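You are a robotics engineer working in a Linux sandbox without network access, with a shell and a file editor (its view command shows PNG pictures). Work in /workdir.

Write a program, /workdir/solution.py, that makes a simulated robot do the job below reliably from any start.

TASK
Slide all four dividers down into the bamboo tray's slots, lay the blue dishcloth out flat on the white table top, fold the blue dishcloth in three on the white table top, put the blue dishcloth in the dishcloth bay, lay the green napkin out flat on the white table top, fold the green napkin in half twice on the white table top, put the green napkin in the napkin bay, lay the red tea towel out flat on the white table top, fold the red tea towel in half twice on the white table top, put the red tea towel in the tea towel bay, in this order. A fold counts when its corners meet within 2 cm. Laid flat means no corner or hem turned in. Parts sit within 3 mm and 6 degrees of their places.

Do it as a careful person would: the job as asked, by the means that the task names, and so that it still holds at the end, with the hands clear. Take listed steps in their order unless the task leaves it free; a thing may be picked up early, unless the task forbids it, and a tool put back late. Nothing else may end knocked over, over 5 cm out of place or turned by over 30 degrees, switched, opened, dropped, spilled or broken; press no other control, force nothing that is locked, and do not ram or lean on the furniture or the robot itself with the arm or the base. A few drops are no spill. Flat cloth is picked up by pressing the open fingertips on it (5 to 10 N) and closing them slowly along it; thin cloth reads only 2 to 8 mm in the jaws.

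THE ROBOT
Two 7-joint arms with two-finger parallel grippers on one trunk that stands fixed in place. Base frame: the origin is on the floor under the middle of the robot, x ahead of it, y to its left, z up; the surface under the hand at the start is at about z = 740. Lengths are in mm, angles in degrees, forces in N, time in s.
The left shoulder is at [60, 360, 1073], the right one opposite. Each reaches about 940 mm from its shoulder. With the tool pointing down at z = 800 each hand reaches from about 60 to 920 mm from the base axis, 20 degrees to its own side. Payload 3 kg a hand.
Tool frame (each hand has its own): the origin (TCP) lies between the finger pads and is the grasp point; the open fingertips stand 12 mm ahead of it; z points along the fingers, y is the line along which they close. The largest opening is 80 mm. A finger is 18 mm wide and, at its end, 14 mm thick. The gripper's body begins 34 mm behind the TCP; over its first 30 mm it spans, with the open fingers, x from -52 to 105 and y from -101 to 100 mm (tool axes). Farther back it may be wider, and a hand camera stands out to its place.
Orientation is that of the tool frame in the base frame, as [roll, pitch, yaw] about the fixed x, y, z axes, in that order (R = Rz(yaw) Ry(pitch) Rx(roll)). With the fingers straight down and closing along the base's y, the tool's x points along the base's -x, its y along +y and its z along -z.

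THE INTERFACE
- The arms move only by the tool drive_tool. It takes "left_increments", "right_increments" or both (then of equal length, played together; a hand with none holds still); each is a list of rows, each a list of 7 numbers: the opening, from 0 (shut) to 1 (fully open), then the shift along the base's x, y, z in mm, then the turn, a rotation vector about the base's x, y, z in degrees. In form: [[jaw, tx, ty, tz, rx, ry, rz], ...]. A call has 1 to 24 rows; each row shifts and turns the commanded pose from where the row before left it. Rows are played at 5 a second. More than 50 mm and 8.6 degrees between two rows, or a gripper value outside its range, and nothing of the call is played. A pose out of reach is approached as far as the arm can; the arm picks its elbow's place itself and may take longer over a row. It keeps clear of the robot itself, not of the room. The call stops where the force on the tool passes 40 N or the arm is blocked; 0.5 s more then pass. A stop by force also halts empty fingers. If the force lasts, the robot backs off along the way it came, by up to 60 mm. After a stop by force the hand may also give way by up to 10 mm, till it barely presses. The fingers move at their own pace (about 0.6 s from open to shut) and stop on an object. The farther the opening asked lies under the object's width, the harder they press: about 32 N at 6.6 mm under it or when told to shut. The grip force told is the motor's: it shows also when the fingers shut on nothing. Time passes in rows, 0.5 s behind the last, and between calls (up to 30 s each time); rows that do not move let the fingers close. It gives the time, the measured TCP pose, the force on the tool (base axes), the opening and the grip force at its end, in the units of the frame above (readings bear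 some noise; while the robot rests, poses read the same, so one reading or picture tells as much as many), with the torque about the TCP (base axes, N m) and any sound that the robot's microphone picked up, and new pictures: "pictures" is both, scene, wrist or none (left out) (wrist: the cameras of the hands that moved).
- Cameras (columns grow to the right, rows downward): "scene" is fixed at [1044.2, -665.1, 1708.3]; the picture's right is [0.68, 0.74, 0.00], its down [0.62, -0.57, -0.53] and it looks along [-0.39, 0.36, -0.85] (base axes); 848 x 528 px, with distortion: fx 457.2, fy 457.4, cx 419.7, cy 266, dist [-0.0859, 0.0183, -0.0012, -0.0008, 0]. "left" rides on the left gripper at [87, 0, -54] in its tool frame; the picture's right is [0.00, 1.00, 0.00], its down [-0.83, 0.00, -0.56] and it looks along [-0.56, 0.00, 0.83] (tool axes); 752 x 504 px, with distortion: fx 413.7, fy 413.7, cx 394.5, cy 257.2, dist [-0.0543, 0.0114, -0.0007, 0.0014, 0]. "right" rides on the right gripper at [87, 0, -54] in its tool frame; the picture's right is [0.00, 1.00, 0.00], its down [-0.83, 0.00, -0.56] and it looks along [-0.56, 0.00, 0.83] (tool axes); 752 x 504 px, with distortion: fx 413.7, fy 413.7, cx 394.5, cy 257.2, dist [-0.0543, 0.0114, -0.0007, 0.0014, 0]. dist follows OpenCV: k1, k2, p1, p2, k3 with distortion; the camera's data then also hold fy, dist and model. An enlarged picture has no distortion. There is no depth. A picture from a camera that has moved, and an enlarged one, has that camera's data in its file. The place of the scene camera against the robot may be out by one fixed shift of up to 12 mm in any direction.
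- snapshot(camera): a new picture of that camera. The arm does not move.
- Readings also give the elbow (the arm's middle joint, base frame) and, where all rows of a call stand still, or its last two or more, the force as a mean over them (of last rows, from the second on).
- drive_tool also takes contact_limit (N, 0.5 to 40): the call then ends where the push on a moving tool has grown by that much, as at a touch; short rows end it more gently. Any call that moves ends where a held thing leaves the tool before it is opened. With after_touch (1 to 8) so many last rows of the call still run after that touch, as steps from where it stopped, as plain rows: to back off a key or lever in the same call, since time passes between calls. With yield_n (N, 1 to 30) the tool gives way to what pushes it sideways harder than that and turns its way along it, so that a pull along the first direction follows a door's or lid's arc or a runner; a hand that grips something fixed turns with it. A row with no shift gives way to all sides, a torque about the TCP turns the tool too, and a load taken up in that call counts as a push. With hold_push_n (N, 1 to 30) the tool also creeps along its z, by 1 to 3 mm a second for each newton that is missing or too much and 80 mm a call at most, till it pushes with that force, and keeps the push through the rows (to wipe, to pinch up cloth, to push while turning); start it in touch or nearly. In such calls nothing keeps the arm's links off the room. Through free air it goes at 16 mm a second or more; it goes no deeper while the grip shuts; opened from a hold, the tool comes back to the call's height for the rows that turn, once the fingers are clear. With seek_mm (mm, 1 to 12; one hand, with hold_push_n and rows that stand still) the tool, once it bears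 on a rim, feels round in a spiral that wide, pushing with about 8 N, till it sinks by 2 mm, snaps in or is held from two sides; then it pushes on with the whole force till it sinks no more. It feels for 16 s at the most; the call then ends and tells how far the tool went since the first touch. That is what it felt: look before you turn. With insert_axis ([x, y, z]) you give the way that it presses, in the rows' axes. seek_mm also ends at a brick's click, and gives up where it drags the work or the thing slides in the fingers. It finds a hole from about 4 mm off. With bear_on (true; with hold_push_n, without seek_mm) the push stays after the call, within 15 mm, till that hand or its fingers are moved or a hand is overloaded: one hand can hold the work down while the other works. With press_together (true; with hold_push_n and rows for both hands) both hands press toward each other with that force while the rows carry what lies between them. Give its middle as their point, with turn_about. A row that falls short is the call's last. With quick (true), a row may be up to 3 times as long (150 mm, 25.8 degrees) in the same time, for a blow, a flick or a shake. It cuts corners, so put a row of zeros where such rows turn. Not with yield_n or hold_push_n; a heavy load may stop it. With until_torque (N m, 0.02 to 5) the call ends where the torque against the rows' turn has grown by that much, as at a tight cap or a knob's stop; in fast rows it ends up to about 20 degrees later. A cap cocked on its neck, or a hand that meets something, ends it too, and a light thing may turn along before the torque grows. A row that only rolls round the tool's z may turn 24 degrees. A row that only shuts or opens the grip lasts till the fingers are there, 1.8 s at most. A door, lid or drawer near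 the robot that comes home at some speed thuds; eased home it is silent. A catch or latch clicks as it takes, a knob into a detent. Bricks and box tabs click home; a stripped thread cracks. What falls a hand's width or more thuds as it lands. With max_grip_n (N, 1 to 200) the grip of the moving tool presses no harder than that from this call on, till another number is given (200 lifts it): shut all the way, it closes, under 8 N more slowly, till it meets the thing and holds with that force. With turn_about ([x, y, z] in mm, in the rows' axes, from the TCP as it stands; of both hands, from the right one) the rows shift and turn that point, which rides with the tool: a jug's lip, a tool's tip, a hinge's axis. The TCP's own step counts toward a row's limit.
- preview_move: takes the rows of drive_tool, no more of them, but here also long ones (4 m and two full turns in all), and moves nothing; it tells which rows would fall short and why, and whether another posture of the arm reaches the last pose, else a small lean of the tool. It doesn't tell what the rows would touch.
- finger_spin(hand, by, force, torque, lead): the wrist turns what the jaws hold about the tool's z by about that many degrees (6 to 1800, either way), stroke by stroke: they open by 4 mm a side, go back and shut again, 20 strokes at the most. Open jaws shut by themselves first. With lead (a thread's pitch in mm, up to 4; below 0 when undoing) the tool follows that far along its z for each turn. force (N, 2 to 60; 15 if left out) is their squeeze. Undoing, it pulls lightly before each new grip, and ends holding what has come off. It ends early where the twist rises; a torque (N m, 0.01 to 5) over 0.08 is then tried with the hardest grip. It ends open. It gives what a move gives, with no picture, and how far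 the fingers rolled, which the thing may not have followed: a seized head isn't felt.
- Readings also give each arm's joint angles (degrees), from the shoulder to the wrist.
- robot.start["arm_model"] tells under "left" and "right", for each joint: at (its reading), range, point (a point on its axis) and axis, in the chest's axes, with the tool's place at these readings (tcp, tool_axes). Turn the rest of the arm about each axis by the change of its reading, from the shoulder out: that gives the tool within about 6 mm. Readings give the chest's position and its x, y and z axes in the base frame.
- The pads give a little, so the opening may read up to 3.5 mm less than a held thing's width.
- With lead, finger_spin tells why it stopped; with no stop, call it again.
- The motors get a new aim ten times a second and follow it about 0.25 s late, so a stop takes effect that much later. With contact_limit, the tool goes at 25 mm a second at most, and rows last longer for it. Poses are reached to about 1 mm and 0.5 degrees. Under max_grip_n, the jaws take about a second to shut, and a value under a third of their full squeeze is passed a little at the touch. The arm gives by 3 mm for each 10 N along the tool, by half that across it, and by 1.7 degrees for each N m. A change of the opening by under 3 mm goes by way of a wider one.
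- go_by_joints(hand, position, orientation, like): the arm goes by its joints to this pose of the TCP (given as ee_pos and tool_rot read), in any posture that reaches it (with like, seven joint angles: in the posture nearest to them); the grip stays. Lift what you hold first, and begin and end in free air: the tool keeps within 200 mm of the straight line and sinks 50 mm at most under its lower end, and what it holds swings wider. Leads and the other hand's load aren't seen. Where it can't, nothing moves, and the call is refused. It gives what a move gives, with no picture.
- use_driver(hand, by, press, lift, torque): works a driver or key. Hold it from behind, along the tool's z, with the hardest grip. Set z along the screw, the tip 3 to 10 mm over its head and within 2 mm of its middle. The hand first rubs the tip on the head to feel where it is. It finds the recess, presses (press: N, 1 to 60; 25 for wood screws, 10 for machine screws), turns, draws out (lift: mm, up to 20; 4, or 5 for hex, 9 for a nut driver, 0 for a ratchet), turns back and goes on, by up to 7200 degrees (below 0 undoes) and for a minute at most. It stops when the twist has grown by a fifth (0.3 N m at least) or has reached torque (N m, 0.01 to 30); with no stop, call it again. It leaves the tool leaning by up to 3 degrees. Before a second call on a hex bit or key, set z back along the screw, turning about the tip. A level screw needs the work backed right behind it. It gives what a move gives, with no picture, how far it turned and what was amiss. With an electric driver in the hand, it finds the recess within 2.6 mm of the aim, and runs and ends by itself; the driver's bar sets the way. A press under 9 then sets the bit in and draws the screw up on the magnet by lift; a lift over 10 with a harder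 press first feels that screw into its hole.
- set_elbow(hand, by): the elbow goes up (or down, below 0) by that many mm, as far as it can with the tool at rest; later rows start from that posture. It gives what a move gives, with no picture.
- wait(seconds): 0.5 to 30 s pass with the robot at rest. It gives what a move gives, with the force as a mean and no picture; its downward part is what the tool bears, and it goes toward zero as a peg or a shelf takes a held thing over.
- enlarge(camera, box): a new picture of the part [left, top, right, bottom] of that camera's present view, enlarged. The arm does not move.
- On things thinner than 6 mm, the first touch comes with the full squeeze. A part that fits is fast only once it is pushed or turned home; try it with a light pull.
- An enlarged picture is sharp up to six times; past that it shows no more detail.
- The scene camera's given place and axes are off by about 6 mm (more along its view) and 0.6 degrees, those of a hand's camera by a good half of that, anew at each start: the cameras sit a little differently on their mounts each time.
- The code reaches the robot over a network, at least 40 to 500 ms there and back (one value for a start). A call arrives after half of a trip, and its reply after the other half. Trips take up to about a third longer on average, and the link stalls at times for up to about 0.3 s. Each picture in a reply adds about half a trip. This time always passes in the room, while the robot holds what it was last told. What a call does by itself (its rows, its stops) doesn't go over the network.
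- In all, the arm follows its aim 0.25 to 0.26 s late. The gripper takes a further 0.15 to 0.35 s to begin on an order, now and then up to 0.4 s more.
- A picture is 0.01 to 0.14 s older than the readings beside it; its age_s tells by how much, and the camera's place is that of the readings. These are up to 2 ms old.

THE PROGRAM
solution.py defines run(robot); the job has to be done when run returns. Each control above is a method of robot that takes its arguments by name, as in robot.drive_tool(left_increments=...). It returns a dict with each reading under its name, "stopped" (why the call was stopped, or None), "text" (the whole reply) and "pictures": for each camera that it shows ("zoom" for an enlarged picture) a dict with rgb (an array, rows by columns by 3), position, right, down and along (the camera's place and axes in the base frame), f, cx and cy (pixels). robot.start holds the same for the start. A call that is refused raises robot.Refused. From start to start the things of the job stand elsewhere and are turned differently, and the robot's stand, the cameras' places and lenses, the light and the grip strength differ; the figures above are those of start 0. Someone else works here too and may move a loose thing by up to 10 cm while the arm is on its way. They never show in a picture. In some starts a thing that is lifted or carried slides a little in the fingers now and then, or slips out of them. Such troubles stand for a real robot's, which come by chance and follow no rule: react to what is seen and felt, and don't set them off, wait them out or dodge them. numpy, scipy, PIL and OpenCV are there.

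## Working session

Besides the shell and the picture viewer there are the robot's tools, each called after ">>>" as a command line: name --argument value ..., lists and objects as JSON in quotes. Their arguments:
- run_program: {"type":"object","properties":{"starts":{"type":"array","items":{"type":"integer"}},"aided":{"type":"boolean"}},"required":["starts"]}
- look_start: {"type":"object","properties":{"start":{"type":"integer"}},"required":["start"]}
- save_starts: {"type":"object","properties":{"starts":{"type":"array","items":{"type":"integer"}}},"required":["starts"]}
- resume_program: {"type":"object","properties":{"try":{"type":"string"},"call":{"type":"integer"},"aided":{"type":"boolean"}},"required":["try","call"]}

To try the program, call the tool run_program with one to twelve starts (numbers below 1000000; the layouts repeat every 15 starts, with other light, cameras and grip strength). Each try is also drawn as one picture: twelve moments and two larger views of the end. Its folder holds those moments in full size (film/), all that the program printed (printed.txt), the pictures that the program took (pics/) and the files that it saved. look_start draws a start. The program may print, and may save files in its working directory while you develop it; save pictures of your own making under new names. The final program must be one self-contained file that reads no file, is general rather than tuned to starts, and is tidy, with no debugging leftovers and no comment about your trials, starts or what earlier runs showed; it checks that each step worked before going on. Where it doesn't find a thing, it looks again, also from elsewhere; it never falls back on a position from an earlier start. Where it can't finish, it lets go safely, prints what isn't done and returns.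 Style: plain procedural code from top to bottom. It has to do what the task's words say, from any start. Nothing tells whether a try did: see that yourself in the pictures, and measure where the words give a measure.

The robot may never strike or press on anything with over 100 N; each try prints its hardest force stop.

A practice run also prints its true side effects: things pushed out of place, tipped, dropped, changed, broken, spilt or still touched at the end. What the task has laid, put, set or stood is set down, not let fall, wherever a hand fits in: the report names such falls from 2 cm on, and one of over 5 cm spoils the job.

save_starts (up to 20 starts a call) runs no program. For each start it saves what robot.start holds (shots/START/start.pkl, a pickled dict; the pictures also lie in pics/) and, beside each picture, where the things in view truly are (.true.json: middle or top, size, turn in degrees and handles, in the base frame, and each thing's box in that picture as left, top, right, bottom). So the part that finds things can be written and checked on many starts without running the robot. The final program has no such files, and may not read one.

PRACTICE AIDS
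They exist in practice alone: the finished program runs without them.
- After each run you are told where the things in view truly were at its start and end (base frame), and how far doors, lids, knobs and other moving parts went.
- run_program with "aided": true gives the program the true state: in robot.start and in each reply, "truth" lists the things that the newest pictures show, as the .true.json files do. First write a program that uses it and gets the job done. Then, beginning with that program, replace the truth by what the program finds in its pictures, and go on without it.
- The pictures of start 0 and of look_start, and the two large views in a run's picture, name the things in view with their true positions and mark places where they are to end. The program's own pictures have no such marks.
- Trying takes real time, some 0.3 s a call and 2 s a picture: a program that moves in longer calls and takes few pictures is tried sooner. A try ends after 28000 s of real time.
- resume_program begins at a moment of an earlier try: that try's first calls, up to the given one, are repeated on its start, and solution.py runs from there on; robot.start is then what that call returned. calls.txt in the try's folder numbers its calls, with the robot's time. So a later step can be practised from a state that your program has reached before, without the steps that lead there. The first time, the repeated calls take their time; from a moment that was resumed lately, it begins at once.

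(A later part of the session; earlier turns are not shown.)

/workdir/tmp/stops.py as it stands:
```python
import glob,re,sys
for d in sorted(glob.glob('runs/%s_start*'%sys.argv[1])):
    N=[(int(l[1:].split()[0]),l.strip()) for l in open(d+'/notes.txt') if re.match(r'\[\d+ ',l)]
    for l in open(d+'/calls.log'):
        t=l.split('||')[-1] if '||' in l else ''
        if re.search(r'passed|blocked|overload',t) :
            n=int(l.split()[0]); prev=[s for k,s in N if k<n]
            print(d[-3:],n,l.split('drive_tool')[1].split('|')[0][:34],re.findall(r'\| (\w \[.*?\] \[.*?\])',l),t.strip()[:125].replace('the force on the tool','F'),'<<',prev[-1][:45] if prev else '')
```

```bash
cd /workdir; python3 tmp/seq.py 036; python3 tmp/stops.py 036 | tail -40; cat tmp/seq.py; cat rs.py; cat mont.py
```

```text
036_start144 
   G@207: T0.32 pF s202 c1.0 D0.74 + T0.96 s231 c1.0 D0.83 + <flat@334> <folded once@363> <folded once@385> <crumpled@419> T0.31 pF s197 c0.0 pT s291 a s170 c0.97 T0.51 pF s302 a s188 c1.0 D0.68 + T0.96
036_start145 
   R@292: T0.20 pF s390 a s221 c0.88 D0.69 D0.70 T0.70 pF s404 a pF s434 a s219 c1.0 D0.87 + <flat@542> <folded once@571> <folded@610> <crumpled@657> T0.28 pF
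036_start146 
   G@189: T0.32 pF s208 c0.9 T0.52 pF s246 pT s243 c0.71 pF s229 c0.7 pT s209 c0.17 pF s194 c0.59 pT s194 c1.0 D0.56 + T0.82 pF s204 c0.65 pT s254 pF s315 a
036_start147 
   R@356: T0.19 pF s433 a s340 c1.0 D0.81 + <flat@468> <crumpled@499> T0.70 s206 c0.99 D0.76 + D0.91 + T0.96 pF s435 a s293 pF s424 a
036_start148 
   G@260: T0.34 pF s336 a s185 c0.29 pF s334 a s180 c0.35 pF s334 a s188 c0.16 T0.20 pF pT pF pT pF pT T0.15 pF pT pF
036_start149 
   R@265: T0.19 pF s433 a s323 c1.0 D0.80 + <flat@385> <folded once@415> <crumpled@443> T0.21 pF s268 c0.09 pT s425 a s186 c1.0 D0.76 + D1.00 + T1.01 s237 c1.0 D0.86 + D1.02 + T1.02
036_start150 
   G@345: T0.26 pF s335 a s178 c0.37 pF s337 a s197 c0.21 pF s230 c1.0 D0.78 + <flat@603> <folded once@634> <crumpled@673> T0.29 T0.29 pF
036_start151 
   R@324: T0.26 s318 c0.75 pT s420 a s317 c1.0 D0.75 + <flat@468> <crumpled@500> T0.50 pF s432 a s355 c0.91 D0.64 + T1.01 s339 c1.0 D0.81 + T1.03 s334 c1.0 D0.81
036_start152 
   G@204: T0.29 s330 a s179 c0.99 D0.71 + <flat@293> <crumpled@319> T0.50 pF s226 c0.0 pT s206 c0.0 pF s194 c0.18 pT s241 c0.4 pF s200 c0.17 pT pT s216 c0.34 T0.27 pF
036_start153 
   R@256: T0.20 pF s432 a s215 c1.0 D0.84 + D0.98 + T1.00 T1.00 pF s433 a a s214 c0.87 D0.59 D0.59 T0.59 pF s432 a a s360 c0.48 pF s433 a s317 c1.0
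036_start154 
   G@249: T0.35 pF s251 pF s339 a s174 c0.33 pT s184 c1.0 D0.75 + <flat@429> <folded once@453> <crumpled@488> T0.33 pF s267 pT s236 c0.04 pF s250 pT s214 c0.58 pF
036_start155 
   R@248: T0.19 pF s328 c0.6 pT pT s413 a s320 c0.98 D0.66 + T0.91 s336 c1.0 D0.79 + T0.94 s243 c0.63 pT pT pT s351 c0.5 pF s430 a s338 c0.4 pF
144 218  rows 9 {}  ['l [708.9, 211.7, 864.1] [179.3, 13.4, 77.5]', 'r [667.8, 47.8, 864.1] [-180.0, 0.9, -101.5]'] stops so far: 6, the hardest at 40 N / stopped in row 3 (left hand): the arm was blocked (arm near the other arm); the comman << [216 478] held {'right': [2.7, 0]}
145 153  rows 3 {'hold_push_n': 7}  ['r [553.7, 76.9, 752.5] [179.8, -0.1, -153.2]'] stops so far: 1, the hardest at 40 N / stopped in row 1 (right hand): F passed its limit at 40 N (the rea << [149 324] shot 2 partner False 0.82 area 3063
145 154  rows 3 {'hold_push_n': 7}  ['r [554.8, 77.3, 752.6] [-180.0, 0.3, -153.2]'] stops so far: 2, the hardest at 40 N / stopped in row 1 (right hand): F passed its limit at 40 N (the rea << [149 324] shot 2 partner False 0.82 area 3063
145 166  rows 5 {'hold_push_n': 7}  ['l [615.1, -5.1, 752.3] [180.0, -0.2, 173.9]'] stops so far: 3, the hardest at 40 N / stopped in row 4 (left hand): F passed its limit at 40 N (the read << [163 354] shot 3 apex False 1.25 area 48353 a
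146 100  rows 3 {'hold_push_n': 7}  ['l [834.8, 288.7, 752.3] [180.0, 0.0, 56.5]'] stops so far: 1, the hardest at 40 N / stopped in row 2 (left hand): F passed its limit at 40 N (the read << [96 195] shot 1 take 0 0.32 area 19815 at [78
146 287  rows 3 {'hold_push_n': 7}  ['l [641.4, 153.1, 752.5] [-179.9, 0.0, 94.1]'] stops so far: 2, the hardest at 40 N / stopped in row 2 (left hand): F passed its limit at 40 N (the read << [283 674] shot 14 partner False 1.17 area 206
147 218  rows 3 {'hold_push_n': 7}  ['l [730.0, 48.7, 753.7] [-179.8, 8.7, 39.8]', 'r [508.2, 33.2, 753.9] [-179.9, 8.9, 146.6]'] stops so far: 1, the hardest at 40 N / stopped in row 1 (left hand): F passed its limit at 40 N (the read << [214 502] shot 7 take 0 0.70 area 67712 at [6
147 234  rows 8 {'hold_push_n': 4}  ['l [819.4, 19.9, 758.3] [162.8, -16.6, 22.7]', 'r [818.8, -159.6, 755.7] [-174.2, -1.5, -60.0]'] stops so far: 2, the hardest at 40 N / stopped in row 8 (left hand): F passed its limit at 40 N (the read << [229 535] unwind right [-67.5, 35.8, 117.2, 1
147 280  rows 3 {'hold_push_n': 7}  ['r [683.1, -157.7, 752.5] [-179.9, -0.1, -112.0]'] stops so far: 3, the hardest at 40 N / stopped in row 1 (right hand): F passed its limit at 40 N (the rea << [276 674] shot 13 partner False 1.01 area 324
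147 281  rows 3 {'hold_push_n': 7}  ['r [683.3, -156.1, 752.4] [-179.9, 0.0, -111.9]'] stops so far: 4, the hardest at 40 N / stopped in row 1 (right hand): F passed its limit at 40 N (the rea << [276 674] shot 13 partner False 1.01 area 324
148 28  rows 2 {}  ['r [516.2, -119.8, 792.9] [179.0, 0.2, -90.1]'] stops so far: 1, the hardest at 50 N / stopped in row 2 (right hand): F passed its limit at 50 N (the rea << [27 62] short [ 8. 17.] 3
148 172  rows 3 {'hold_push_n': 7}  ['l [650.3, 169.4, 752.4] [180.0, 0.1, 105.3]'] stops so far: 2, the hardest at 50 N / stopped in row 1 (left hand): F passed its limit at 40 N (the read << [168 364] shot 4 partner False 1.06 area 3008
148 173  rows 3 {'hold_push_n': 7}  ['l [651.2, 169.1, 752.3] [-179.9, 0.1, 105.3]'] stops so far: 3, the hardest at 50 N / stopped in row 1 (left hand): F passed its limit at 40 N (the read << [168 364] shot 4 partner False 1.06 area 3008
148 205  rows 3 {'hold_push_n': 7}  ['r [715.0, -69.9, 752.4] [-179.9, 0.0, -71.7]'] stops so far: 4, the hardest at 50 N / stopped in row 1 (right hand): F passed its limit at 40 N (the rea << [201 438] shot 6 partner False 1.09 area 2774
149 125  rows 3 {'hold_push_n': 7}  ['l [682.4, 544.5, 752.5] [-180.0, 0.4, 52.5]'] stops so far: 1, the hardest at 40 N / stopped in row 1 (left hand): F passed its limit at 40 N (the read << [121 269] shot 1 take 0 0.19 area 17895 at [6
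149 208  rows 3 {'hold_push_n': 7}  ['r [678.0, 100.7, 752.2] [-179.9, -0.1, -123.9]'] stops so far: 2, the hardest at 40 N / stopped in row 1 (right hand): F passed its limit at 40 N (the rea << [204 480] shot 9 partner False 0.11 area 2436
149 209  rows 3 {'hold_push_n': 7}  ['r [677.8, 101.4, 752.1] [-180.0, 0.3, -123.8]'] stops so far: 3, the hardest at 40 N / stopped in row 1 (right hand): F passed its limit at 40 N (the rea << [204 480] shot 9 partner False 0.11 area 2436
149 241  rows 3 {'hold_push_n': 7}  ['r [625.5, 136.7, 753.8] [180.0, 9.0, 176.2]'] stops so far: 4, the hardest at 40 N / stopped in row 3 (right hand): F passed its limit at 40 N (the rea << [237 561] shot 11 apex False 0.33 area 54421 
150 192  rows 3 {'hold_push_n': 7}  ['l [619.9, 71.0, 752.4] [-180.0, 0.0, 111.7]'] stops so far: 1, the hardest at 40 N / stopped in row 2 (left hand): F passed its limit at 40 N (the read << [188 466] shot 4 partner False 1.14 area 3644
150 224  rows 3 {'hold_push_n': 7}  ['r [619.7, -73.5, 752.3] [-180.0, -0.1, -178.5]'] stops so far: 2, the hardest at 40 N / stopped in row 3 (right hand): F passed its limit at 40 N (the rea << [220 552] shot 6 partner False 1.19 area 3042
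151 148  rows 3 {'hold_push_n': 7}  ['l [657.0, 474.6, 753.8] [-179.8, 8.8, 78.9]', 'r [594.4, 294.2, 755.8] [179.6, 21.4, -141.7]'] stops so far: 1, the hardest at 40 N / stopped in row 2 (left hand): F passed its limit at 40 N (the read << [144 328] shot 1 take 0 0.26 area 24851 at [6
151 222  rows 3 {'hold_push_n': 7}  ['r [594.2, -158.8, 752.2] [180.0, 0.0, -81.9]'] stops so far: 2, the hardest at 40 N / stopped in row 1 (right hand): F passed its limit at 40 N (the rea << [218 536] shot 8 partner False 0.20 area 3809
151 223  rows 3 {'hold_push_n': 7}  ['r [595.1, -159.0, 752.3] [180.0, 0.1, -81.9]'] stops so far: 3, the hardest at 40 N / stopped in row 1 (right hand): F passed its limit at 40 N (the rea << [218 536] shot 8 partner False 0.20 area 3809
153 120  rows 3 {'hold_push_n': 7}  ['l [651.0, 568.7, 752.4] [180.0, 0.3, 147.8]'] stops so far: 1, the hardest at 40 N / stopped in row 1 (left hand): F passed its limit at 40 N (the read << [116 261] shot 1 take 0 0.20 area 19293 at [6
153 121  rows 3 {'hold_push_n': 7}  ['l [650.0, 568.6, 752.3] [180.0, 0.2, 147.8]'] stops so far: 2, the hardest at 40 N / stopped in row 1 (left hand): F passed its limit at 40 N (the read << [116 261] shot 1 take 0 0.20 area 19293 at [6
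153 158  rows 9 {'hold_push_n': 4}  ['l [822.7, 192.1, 756.3] [172.6, -2.6, 60.0]', 'r [813.6, -42.4, 758.5] [-163.6, -17.2, -22.4]'] stops so far: 3, the hardest at 40 N / stopped in row 9 (right hand): F passed its limit at 40 N (the rea << [154 363] shot 4 draw 0.84 area 80420 at [611
153 170  rows 3 {'hold_push_n': 7}  ['l [846.3, 197.0, 753.3] [179.9, -7.7, 32.0]'] stops so far: 4, the hardest at 40 N / stopped in row 1 (left hand): F passed its limit at 40 N (the read << [166 392] shot 6 take 1 1.00 area 96309 at [6
153 189  rows 3 {'hold_push_n': 7}  ['r [548.9, -17.3, 752.1] [180.0, 0.0, -153.9]'] stops so far: 5, the hardest at 40 N / stopped in row 1 (right hand): F passed its limit at 40 N (the rea << [185 436] shot 8 partner False 0.93 area 4482
153 190  rows 3 {'hold_push_n': 7}  ['r [550.2, -16.9, 752.1] [-180.0, 0.1, -154.0]'] stops so far: 6, the hardest at 40 N / stopped in row 1 (right hand): F passed its limit at 40 N (the rea << [185 436] shot 8 partner False 0.93 area 4482
153 203  rows 3 {'hold_push_n': 7}  ['l [605.4, 106.6, 752.9] [-180.0, -0.1, 167.1]'] stops so far: 7, the hardest at 40 N / stopped in row 1 (left hand): F passed its limit at 40 N (the read << [199 466] shot 9 apex False 1.20 area 58475 a
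153 204  rows 3 {'hold_push_n': 7}  ['l [605.8, 106.0, 752.4] [-180.0, 0.0, 167.2]'] stops so far: 8, the hardest at 40 N / stopped in row 1 (left hand): F passed its limit at 40 N (the read << [199 466] shot 9 apex False 1.20 area 58475 a
153 212  rows 5 {'hold_push_n': 7}  ['l [644.2, -43.6, 754.4] [-180.0, 17.1, -175.2]'] stops so far: 9, the hardest at 40 N / stopped in row 5 (left hand): F passed its limit at 40 N (the read << [209 488] shot 10 apex False 1.20 area 57541 
153 214  rows 3 {'hold_push_n': 7}  ['l [645.9, -43.7, 754.5] [179.9, 17.0, -175.2]'] stops so far: 10, the hardest at 40 N / stopped in row 3 (left hand): F passed its limit at 40 N (the rea << [209 488] shot 10 apex False 1.20 area 57541 
153 240  rows 3 {'hold_push_n': 7}  ['r [602.0, -39.6, 752.3] [179.9, 0.0, -122.9]'] stops so far: 11, the hardest at 40 N / stopped in row 1 (right hand): F passed its limit at 40 N (the re << [236 551] shot 14 partner False 0.95 area 444
153 241  rows 3 {'hold_push_n': 7}  ['r [602.4, -39.2, 752.5] [180.0, -0.1, -122.9]'] stops so far: 12, the hardest at 40 N / stopped in row 1 (right hand): F passed its limit at 40 N (the re << [236 551] shot 14 partner False 0.95 area 444
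153 281  rows 3 {'hold_push_n': 7}  ['l [622.0, 159.4, 752.3] [-179.9, 0.2, 123.0]'] stops so far: 13, the hardest at 40 N / stopped in row 3 (left hand): F passed its limit at 40 N (the rea << [277 643] shot 17 partner False 1.25 area 519
154 151  rows 3 {'hold_push_n': 7}  ['l [659.1, 201.6, 752.3] [180.0, 0.0, 106.1]'] stops so far: 1, the hardest at 40 N / stopped in row 1 (left hand): F passed its limit at 40 N (the read << [147 317] shot 3 partner False 0.99 area 3937
154 152  rows 3 {'hold_push_n': 7}  ['l [659.8, 201.6, 752.3] [-179.9, -0.1, 106.2]'] stops so far: 2, the hardest at 40 N / stopped in row 1 (left hand): F passed its limit at 40 N (the read << [147 317] shot 3 partner False 0.99 area 3937
155 128  rows 3 {'hold_push_n': 7}  ['r [731.7, 22.2, 752.3] [180.0, -0.2, -35.5]'] stops so far: 1, the hardest at 40 N / stopped in row 2 (right hand): F passed its limit at 40 N (the rea << [124 284] shot 2 partner False 1.00 area 4077
155 129  rows 3 {'hold_push_n': 7}  ['r [732.2, 22.1, 752.2] [-180.0, -0.1, -35.5]'] stops so far: 2, the hardest at 40 N / stopped in row 1 (right hand): F passed its limit at 40 N (the rea << [124 284] shot 2 partner False 1.00 area 4077
import sys,re,glob
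for run in sys.argv[1:]:
  for f in sorted(glob.glob('runs/%s_start*/notes.txt'%run)):
    out=[]
    for l in open(f):
        m=re.match(r'\[(\d+) (\d+)\] (.*)',l)
        if not m: continue
        t,s=int(m[2]),m[3]
        if s.startswith('CLOTH'): out.append('\n   %s@%d:'%(s.split()[1][0].upper(),t))
        elif s.startswith('shot'):
            w=s.split()
            if w[2]=='take': out.append('T'+w[4])
            elif w[2]=='partner': out.append('p'+w[3][0])
            elif w[2]=='apex': out.append('a')
            elif w[2]=='draw': out.append('D'+w[3])
            elif '>' in w: out.append('<%s@%d>'%(' '.join(w[w.index('>')+1:w.index('area')]) if 'area' in w else 'None',t))
        elif s.startswith('stretched'): out.append('s%s'%s.split()[2])
        elif s.startswith('covered'): out.append('c%s'%s.split()[1])
        elif s.startswith('drawn'): out.append('+')
    print(f.split('/')[1],' '.join(out))
"""Shared set-up of resumed experiments."""
import sys, re, traceback, numpy as np, cv2, dev
def setup(ns, robot, folder):
    robot = dev.Logged(robot); ns['begin'](robot); st = ns['state']
    for line in open('/workdir/runs/%s/notes.txt' % folder):
        g = [np.array(x.split(), float) for x in re.findall(r'\[([-0-9. e]+)\]', line)[1:]]
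        if ' calibrated ' in line: st['tray'] = g[0]; st['home'] = g[0].copy(); st['mount']['right'] = g[1]; st['edge'] = float(line.split()[-1])
        elif re.match(r'\[\d+ \d+\] left \d+ \[', line): st['mount']['left'] = g[0]
    st['way round'] = 1; st['filled'] = [0, 1, 2, 3]; st['k'] = folder[-3:]; st['close ups'] = True
    return robot
def wrists(ns, tag):
    st = ns['state']; st['w'] = st.get('w', 0) + 1
    r = ns['go'](ns['both'](*[ns['way'](h) for h in ns['HANDS']]), pictures='wrist')
    ims = [r['pictures'][h]['rgb'][100:, 100:650, ::-1].copy() for h in ns['HANDS']]
    for im, h in zip(ims, ns['HANDS']): cv2.putText(im, '%s %s %.1f' % (tag, h[0], ns['opening'](h)), (5, 40), 0, 0.7, (0, 0, 255), 2)
    cv2.imwrite('w%02d.png' % st['w'], np.hstack(ims))
import sys, cv2, numpy as np
def mont(files, out, cols=2, w=752, label=True):
    ims=[]
    for f in files:
        im=cv2.imread(f) if isinstance(f,str) else f
        h=int(round(im.shape[0]*w/im.shape[1]))
        im=cv2.resize(im,(w,h),interpolation=cv2.INTER_AREA)
        if label and isinstance(f,str): cv2.putText(im,f.split('/')[-1][:-4],(4,14),0,0.5,(0,255,255),1)
        ims.append(im)
    H=max(i.shape[0] for i in ims)
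    ims=[cv2.copyMakeBorder(i,0,H-i.shape[0],0,0,0) for i in ims]
    while len(ims)%cols: ims.append(np.zeros_like(ims[0]))
    cv2.imwrite(out,np.vstack([np.hstack(ims[k:k+cols]) for k in range(0,len(ims),cols)]))
if __name__=='__main__':
    mont(sys.argv[3:], 'tmp/m.png', int(sys.argv[1]), int(sys.argv[2]))
```

```bash
cd /workdir; grep -h "folded once >" runs/03[1-4]_start*/notes.txt | cut -c1-150; grep -l "folded once >" runs/0[23]*_start*/notes.txt | wc -l; grep -h "folded once >" runs/0[23]*_start*/notes.txt | awk '{print $8,$9}' | sort | uniq -c
```

```text
[285 649] shot 12 folded once > crumpled area 18128 at [685.4 -28.4] [131.3 164.8 134.1 125.5] [22.2 32.5]
[238 583] shot 16 folded once > crumpled area 17900 at [691.5 -29.5] [130.6 142.9 136.1 134.1] [16.9 20. ]
[571 1398] shot 40 folded once > folded area 25180 at [654.5  51. ] [192.9 124.4 186.9 143.9] [6.5 9.7]
[498 1345] shot 37 folded once > crumpled area 27954 at [653.9  51.3] [199.2 126.  194.5 167.2] [18.9 24.9]
[526 1441] shot 40 folded once > crumpled area 28779 at [641.7  57. ] [188.4 131.8 212.8 162.4] [18.  30.6]
[357 907] shot 28 folded once > crumpled area 18182 at [679.7  -6.3] [150.7 139.6 121.8 136. ] [18.  15.2]
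[574 1489] shot 50 folded once > folded area 24711 at [650.    1.1] [191.3 127.8 182.2 139.9] [ 7.4 11.2]
[356 921] shot 25 folded once > folded area 16839 at [680.2  46. ] [128.7 123.1 133.6 137.6] [10.2 10.5]
[525 1286] shot 45 folded once > crumpled area 34227 at [648.9  71.3] [182.8 117.7 245.6 235.5] [24.7 19.5]
[432 1082] shot 34 folded once > crumpled area 32869 at [645.4  46.9] [201.6 141.1 203.2 219.5] [37.8 47.8]
[512 1276] shot 42 folded once > crumpled area 27602 at [641.3  53.7] [208.4 131.2 194.2 152.3] [18.5 26.2]
[130 390] shot 11 folded once > folded area 25492 at [643.7 -50.3] [188.6 131.2 192.6 137.6] [2.7 4. ]
[173 388] shot 7 folded once > crumpled area 18554 at [684.4 -48.4] [133.  134.6 140.4 151.4] [19.9 21.4]
[319 741] shot 20 folded once > crumpled area 17226 at [682.3 -41.3] [135.3 118.6 136.3 146.3] [17.9 22.4]
[277 734] shot 17 folded once > crumpled area 12130 at [672.4  41.4] [111.  126.2  84.2 150.9] [26.6 38.5]
[294 756] shot 9 folded once > crumpled area 18338 at [676.2 -55.9] [119.6 123.5 158.  158.5] [22.3 32.6]
[159 396] shot 7 folded once > crumpled area 16690 at [672.6  51.5] [140.7 119.3 126.1 139.2] [12.8 15.4]
[221 513] shot 9 folded once > crumpled area 27913 at [649.2  62.1] [219.3 127.2 192.6 158.4] [27.8 32.2]
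[312 743] shot 18 folded once > crumpled area 24017 at [668.8  21.9] [143.1 216.3 105.9 206.7] [25.5 41. ]
21
     19 crumpled area
      5 folded area
      1 folded once
```

```bash
cd /workdir; fs=$(grep "folded once >" runs/03[1-4]_start*/notes.txt | awk -F'[: ]' '{d=$1; sub("/notes.txt","",d); printf "%s/f%02d.png ", d, $5}'); python3 mont.py 5 380 $fs; ls runs/034_start13[2-9] runs/033_start12* | grep -E "^(runs|z|w|c)" | tr '\n' ' '
```

```text
runs/033_start120: c07w.png c12t.png calls.log calls.txt z01.png z02.png z03.png runs/033_start121: c10t.png c11o.png c11t.png calls.log calls.txt z01.png z02.png z03.png runs/033_start122: c04w.png c06t.png calls.log calls.txt z01.png z02.png z03.png runs/033_start123: calls.log calls.txt runs/033_start124: c07w.png c11t.png calls.log calls.txt z01.png z02.png z03.png runs/033_start125: c14w.png c15w.png calls.log calls.txt runs/033_start126: c13w.png c17t.png calls.log calls.txt z01.png z02.png z03.png runs/033_start127: c15t.png calls.log calls.txt z01.png runs/033_start128: c08w.png c11w.png c12w.png c16t.png c24w.png calls.log calls.txt z01.png runs/033_start129: c09w.png c16w.png c19w.png c22w.png calls.log calls.txt runs/034_start132: c06t.png c07o.png c07t.png c19t.png c20o.png c20t.png calls.log calls.txt z01.png z02.png z03.png z04.png z05.png z06.png runs/034_start133: calls.log calls.txt runs/034_start134: c16t.png c17o.png c17t.png calls.log calls.txt z01.png z02.png z03.png runs/034_start135: calls.log calls.txt runs/034_start136: c08t.png c09o.png c09t.png calls.log calls.txt z01.png z02.png z03.png runs/034_start137: calls.log calls.txt runs/034_start138: c06t.png c07o.png c07t.png calls.log calls.txt z01.png z02.png z03.png runs/034_start139: c08t.png c09o.png c09t.png calls.log calls.txt z01.png z02.png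 z03.png 
```

View /workdir/tmp/m.png

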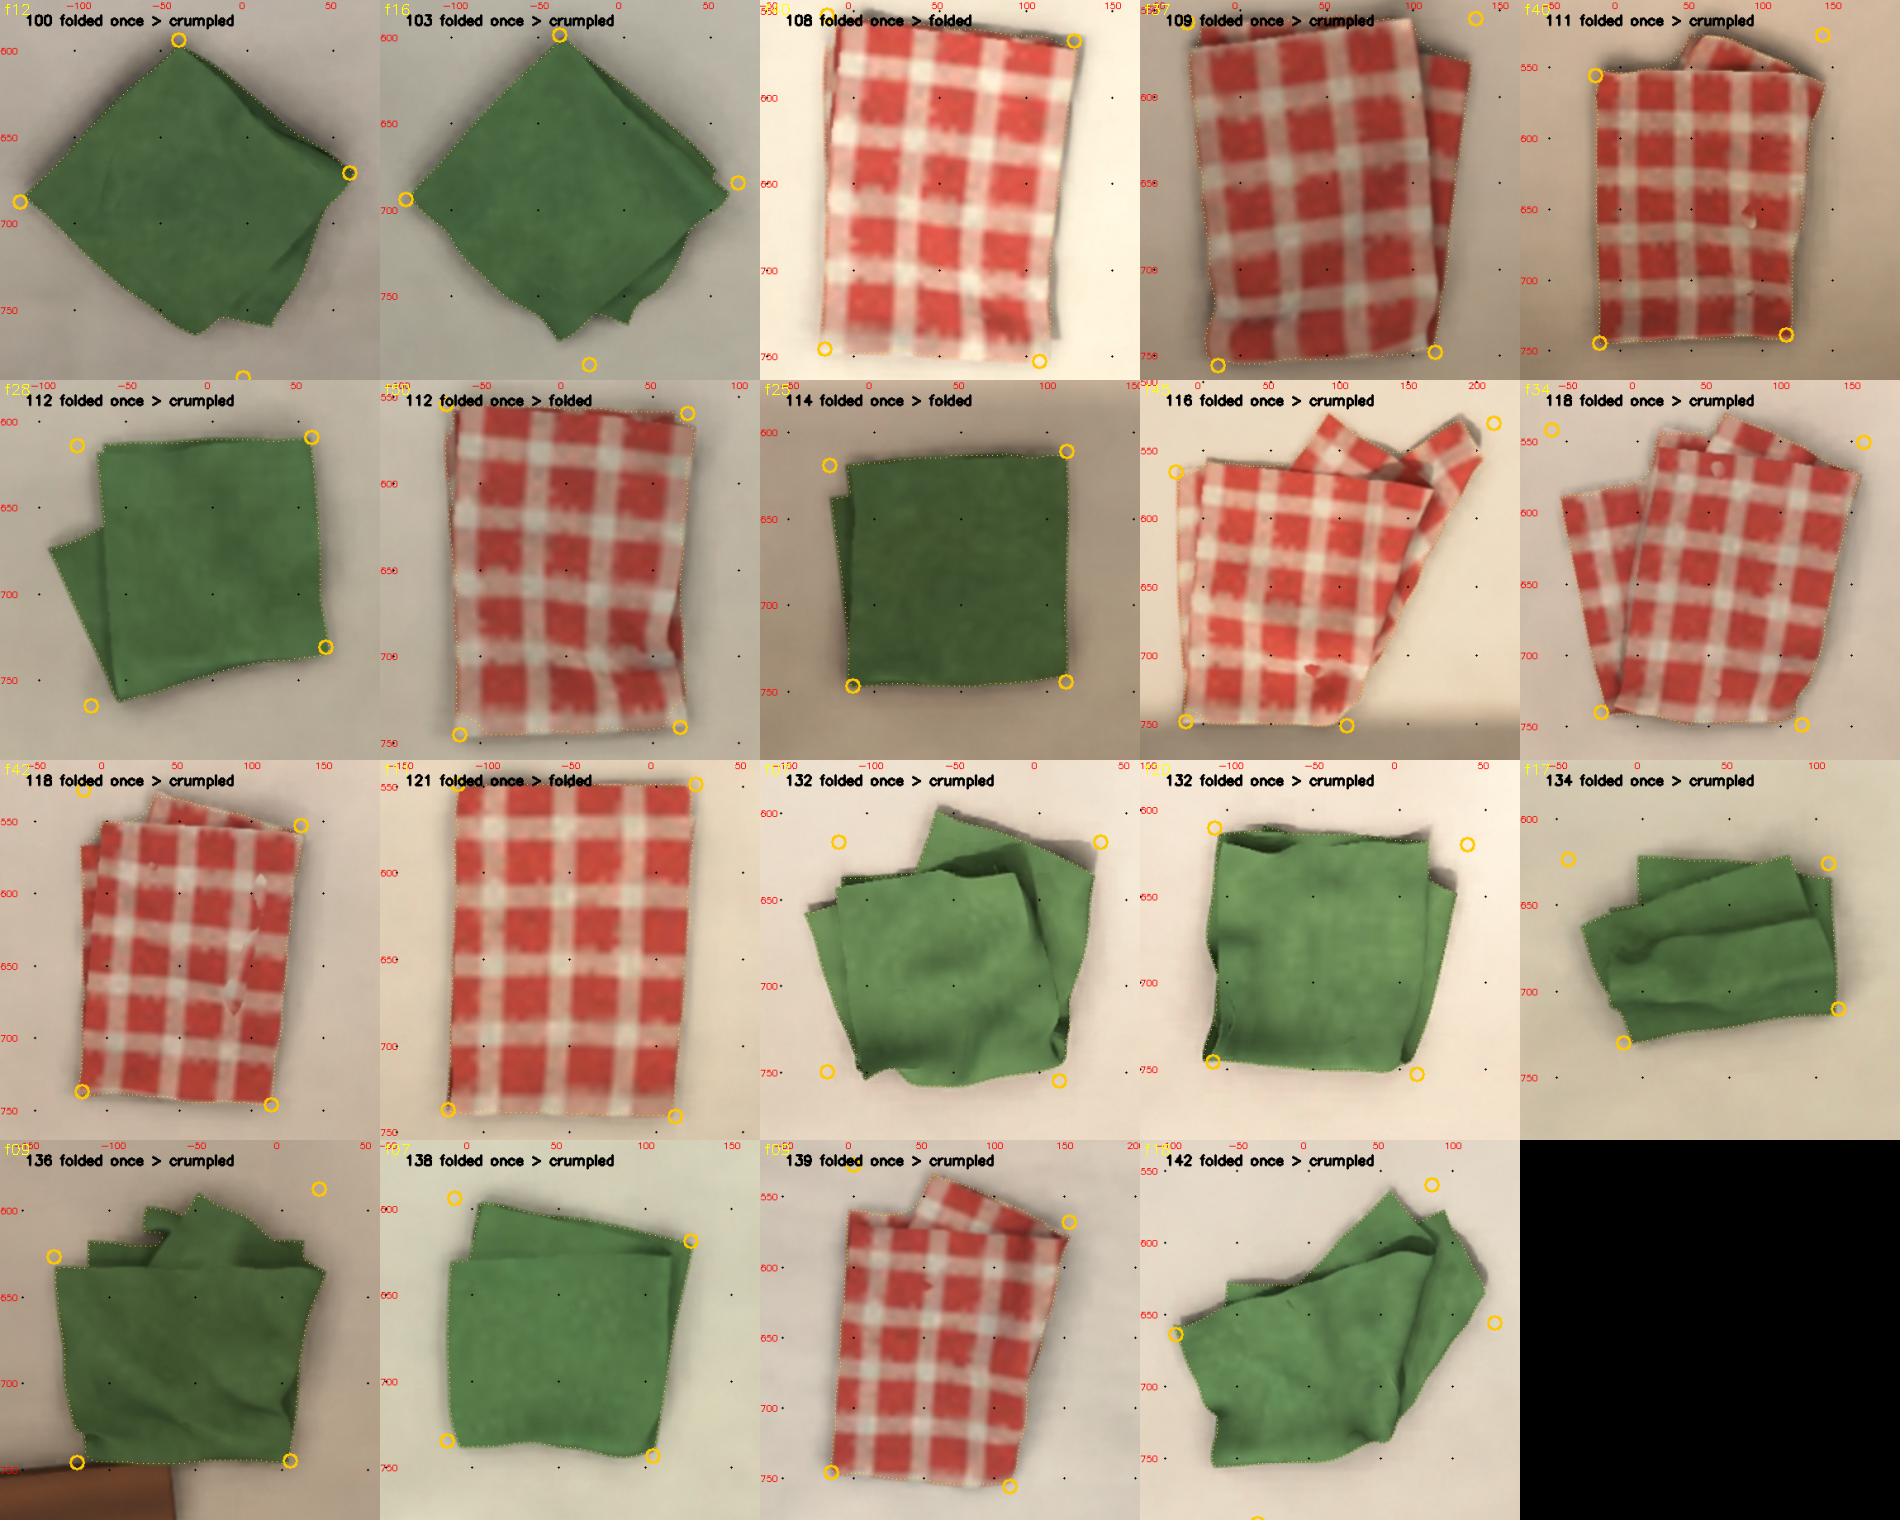

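```bash
cd /workdir; for k in 144 145 149 150 154; do echo $k; ls runs/036_start$k | grep -E "^(c|w)[0-9]" | tr '\n' ' '; echo; grep -E "pushed|\] end|> " runs/036_start$k/notes.txt | cut -c1-190; done
```

```text
144
c07t.png c08t.png c09o.png c09t.png w01.png w02.png w03.png 
[156 334] shot 6 crumpled > flat area 62895 at [617.2  51. ] [250.7 249.1 254.1 249.2] [3.3 3.9]
[166 363] shot 7 flat > folded once area 31507 at [662.7  67.8] [252.9 123.  252.6 126.2] [1.9 2.6]
[171 375] pushed {'left': [755.2, 2.6], 'right': [755.1, 5.0]} None
[172 377] end 2 107.3 [array([14.7,  9.7,  0. ]), array([10. , 16.2,  0. ])] [2.6, 2.0] left behind 0.23
[176 385] shot 8 folded once > folded once area 31093 at [661.3  65.1] [248.8 124.7 251.7 127.4] [13.2 15.4]
[181 396] pushed {'left': [755.3, 2.6], 'right': [754.9, 2.0]} None
[182 397] end 4 110.97 [array([16.9, 11.4,  0. ]), array([15.2, 17.2,  0. ])] [2.6, 2.0] left behind 0.0
[194 419] shot 9 folded once > crumpled area 19199 at [601.4  64.9] [126.2 137.9 137.1 158.7] [17.6 15.2]
145
c13t.png c14o.png c14t.png c15t.png w01.png w02.png 
[239 542] shot 12 crumpled > flat area 96681 at [655.8  50.2] [365.5 262.8 374.1 260. ] [5.4 3.4]
[249 571] shot 13 flat > folded once area 47868 at [668.7  63.1] [375.6 131.1 368.4 127. ] [ 8.4 10.7]
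[254 582] pushed {'left': [755.9, 7.7], 'right': [756.0, 5.2]} None
[255 584] end 2 108.82 [array([15.4,  8.7,  0. ]), array([ 9.3, 13. ,  0. ])] [5.1, 2.9] left behind 0.0
[267 610] shot 14 folded once > folded area 25390 at [579.4  59.4] [192.  133.2 180.9 140.4] [5.1 7.8]
[284 641] pushed {'right': [756.3, 6.3]} None
[290 657] shot 15 folded > crumpled area 28487 at [ 739.8 -454.9] [169.9 192.9 134.7 191.6] [20.1  4.1]
149
c06t.png c07o.png c07t.png w01.png 
[167 385] shot 5 crumpled > flat area 97480 at [617.2  50.4] [266.  367.6 261.2 371.5] [4.6 4.4]
[177 415] shot 6 flat > folded once area 48616 at [665.1  60. ] [128.4 377.2 132.2 371. ] [6.7 6.7]
[182 426] pushed {'left': [756.5, 3.4], 'right': [754.0, 1.2]} None
[183 428] end 2 116.08 [array([12.1,  9.9,  0. ]), array([10.8, 10.4,  0. ])] [3.4, 0.9] left behind 0.04
[191 443] shot 7 folded once > crumpled area 20894 at [607.9   0.9] [236.4 131.9 160.4 108. ] [24.4 42.3]
150
c09t.png c10o.png c10t.png w01.png w02.png 
[242 603] shot 8 crumpled > flat area 63082 at [618.9 -52.8] [251.9 247.  253.2 251.8] [3.5 1.4]
[252 634] shot 9 flat > folded once area 30709 at [666.2 -34.7] [253.8 123.  246.3 124.7] [8.2 9.7]
[257 646] pushed {'left': [755.8, 5.5], 'right': [755.1, 7.9]} None
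[258 648] end 3.5 108.79 [array([13.7,  9.2,  0. ]), array([11.7, 14. ,  0. ])] [2.5, 1.7] left behind 0.0
[270 673] shot 10 folded once > crumpled area 18385 at [607.2 -35.4] [151.8 130.7 118.5 169. ] [29.  43.5]
154
c08t.png c09o.png c09t.png w01.png w02.png 
[201 429] shot 7 crumpled > flat area 62293 at [617.8  39.5] [249.7 251.7 253.4 242.8] [3.7 1.7]
[211 453] shot 8 flat > folded once area 31102 at [664.4  65.3] [258.7 126.5 239.8 125.9] [11.1 11.2]
[217 465] pushed {'left': [755.1, 2.6], 'right': [754.6, 1.3]} None
[218 467] end 3.5 109.23 [array([14.7,  7.4,  0. ]), array([13.1, 13.4,  0. ])] [2.6, 1.3] left behind 0.08
[230 488] shot 9 folded once > crumpled area 20546 at [593.3  79.4] [132.5 140.7 139.9 178.2] [19.2 24. ]
```

```bash
cd /workdir; python3 mont.py 3 660 runs/036_start144/c07t.png runs/036_start145/c13t.png runs/036_start149/c06t.png runs/036_start150/c09t.png runs/036_start154/c08t.png runs/036_start144/c09t.png runs/036_start150/c10t.png runs/036_start154/c09t.png runs/036_start145/c14t.png
```

```text
(no output)
```

View /workdir/tmp/m.png

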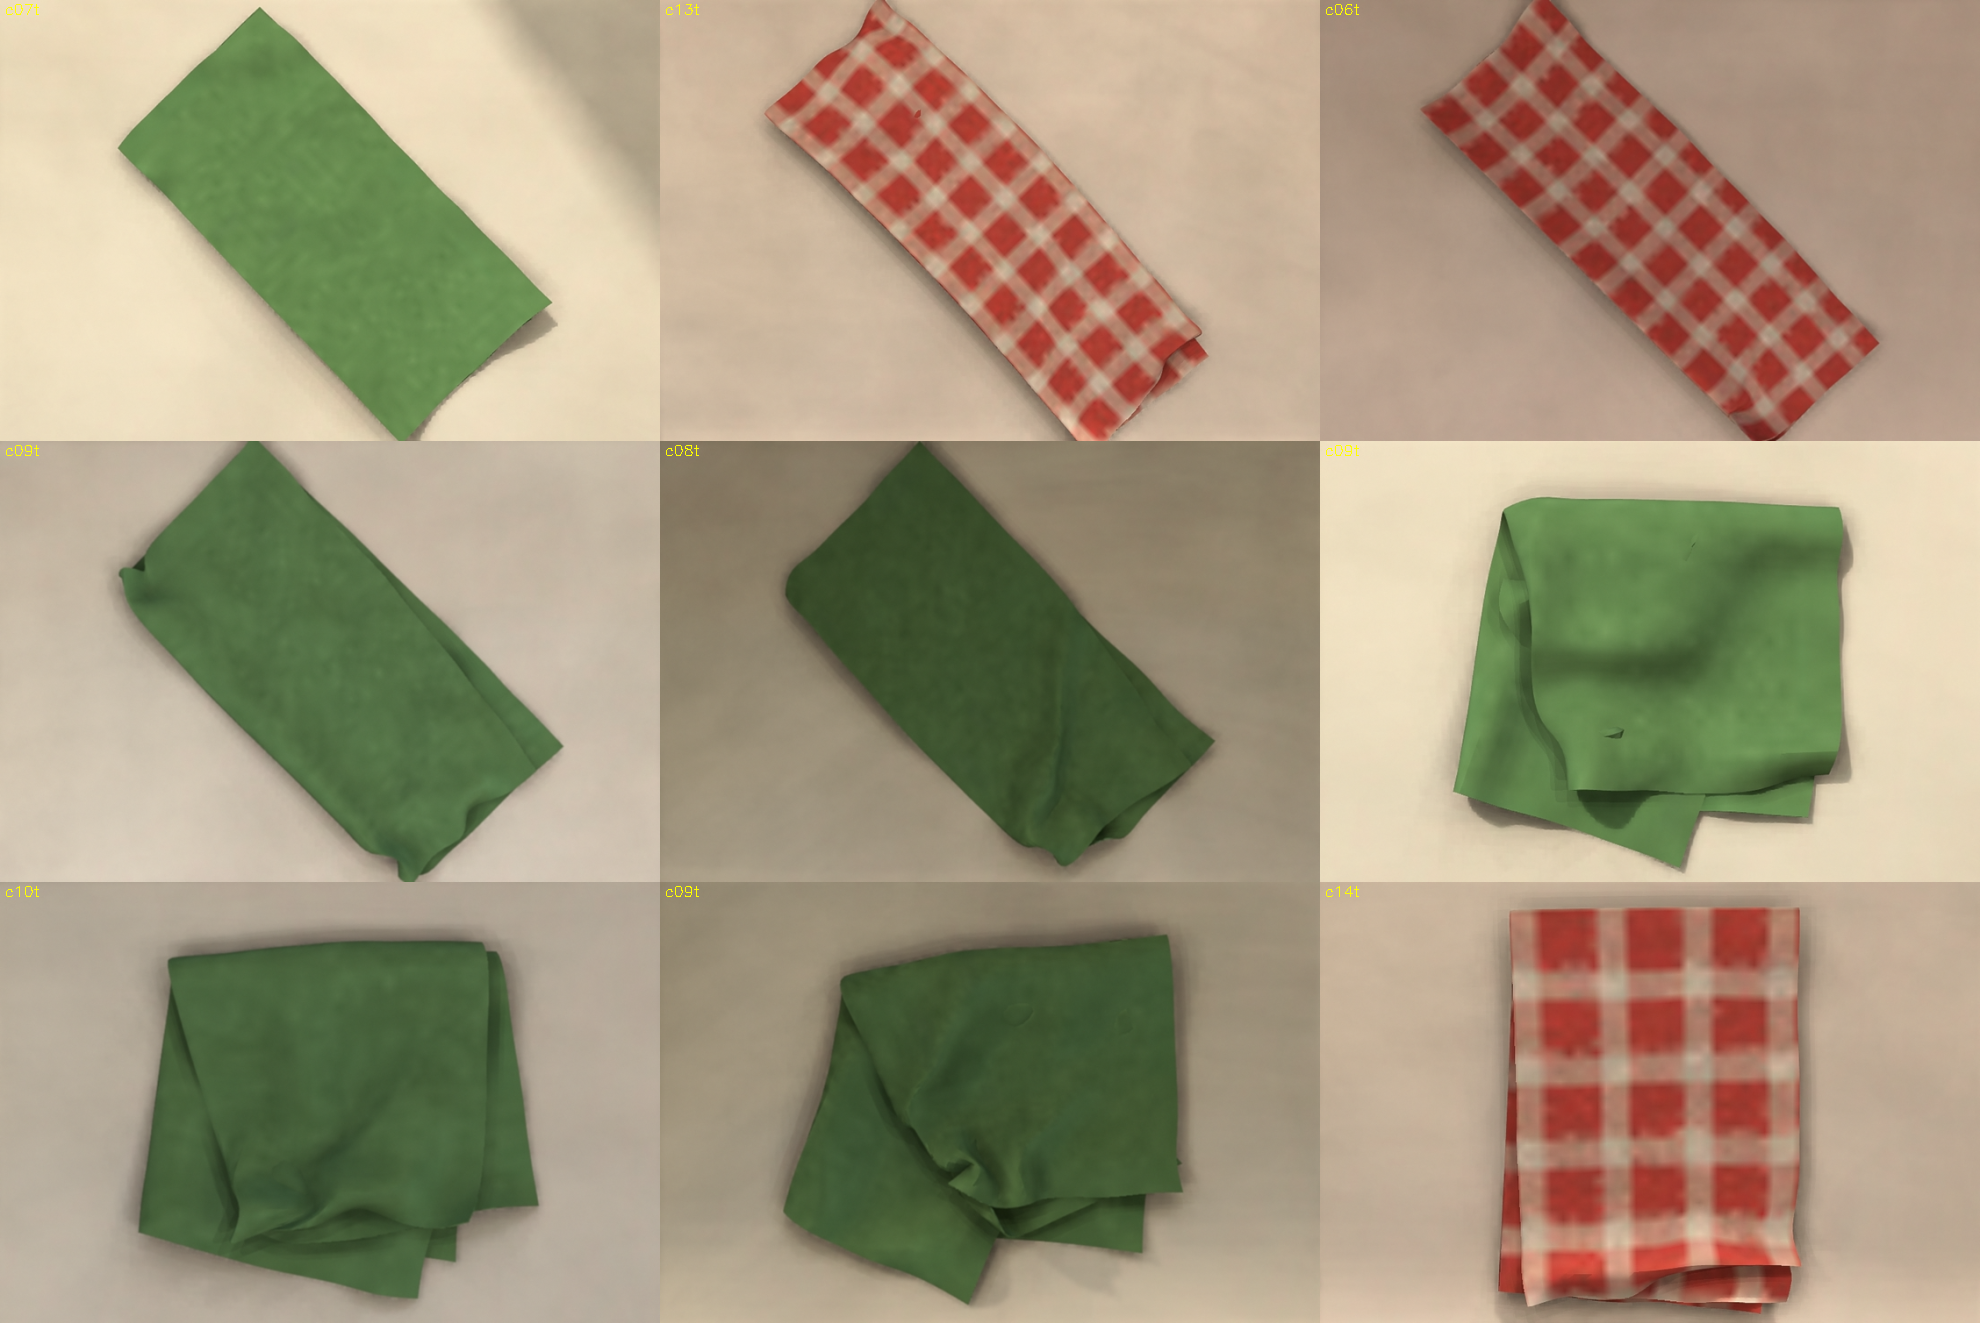

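```bash
cd /workdir; python3 mont.py 2 960 runs/036_start144/w01.png runs/036_start144/w02.png runs/036_start145/w01.png runs/036_start149/w01.png runs/036_start150/w01.png runs/036_start154/w01.png runs/036_start145/w02.png runs/036_start144/w03.png
```

```text
(no output)
```

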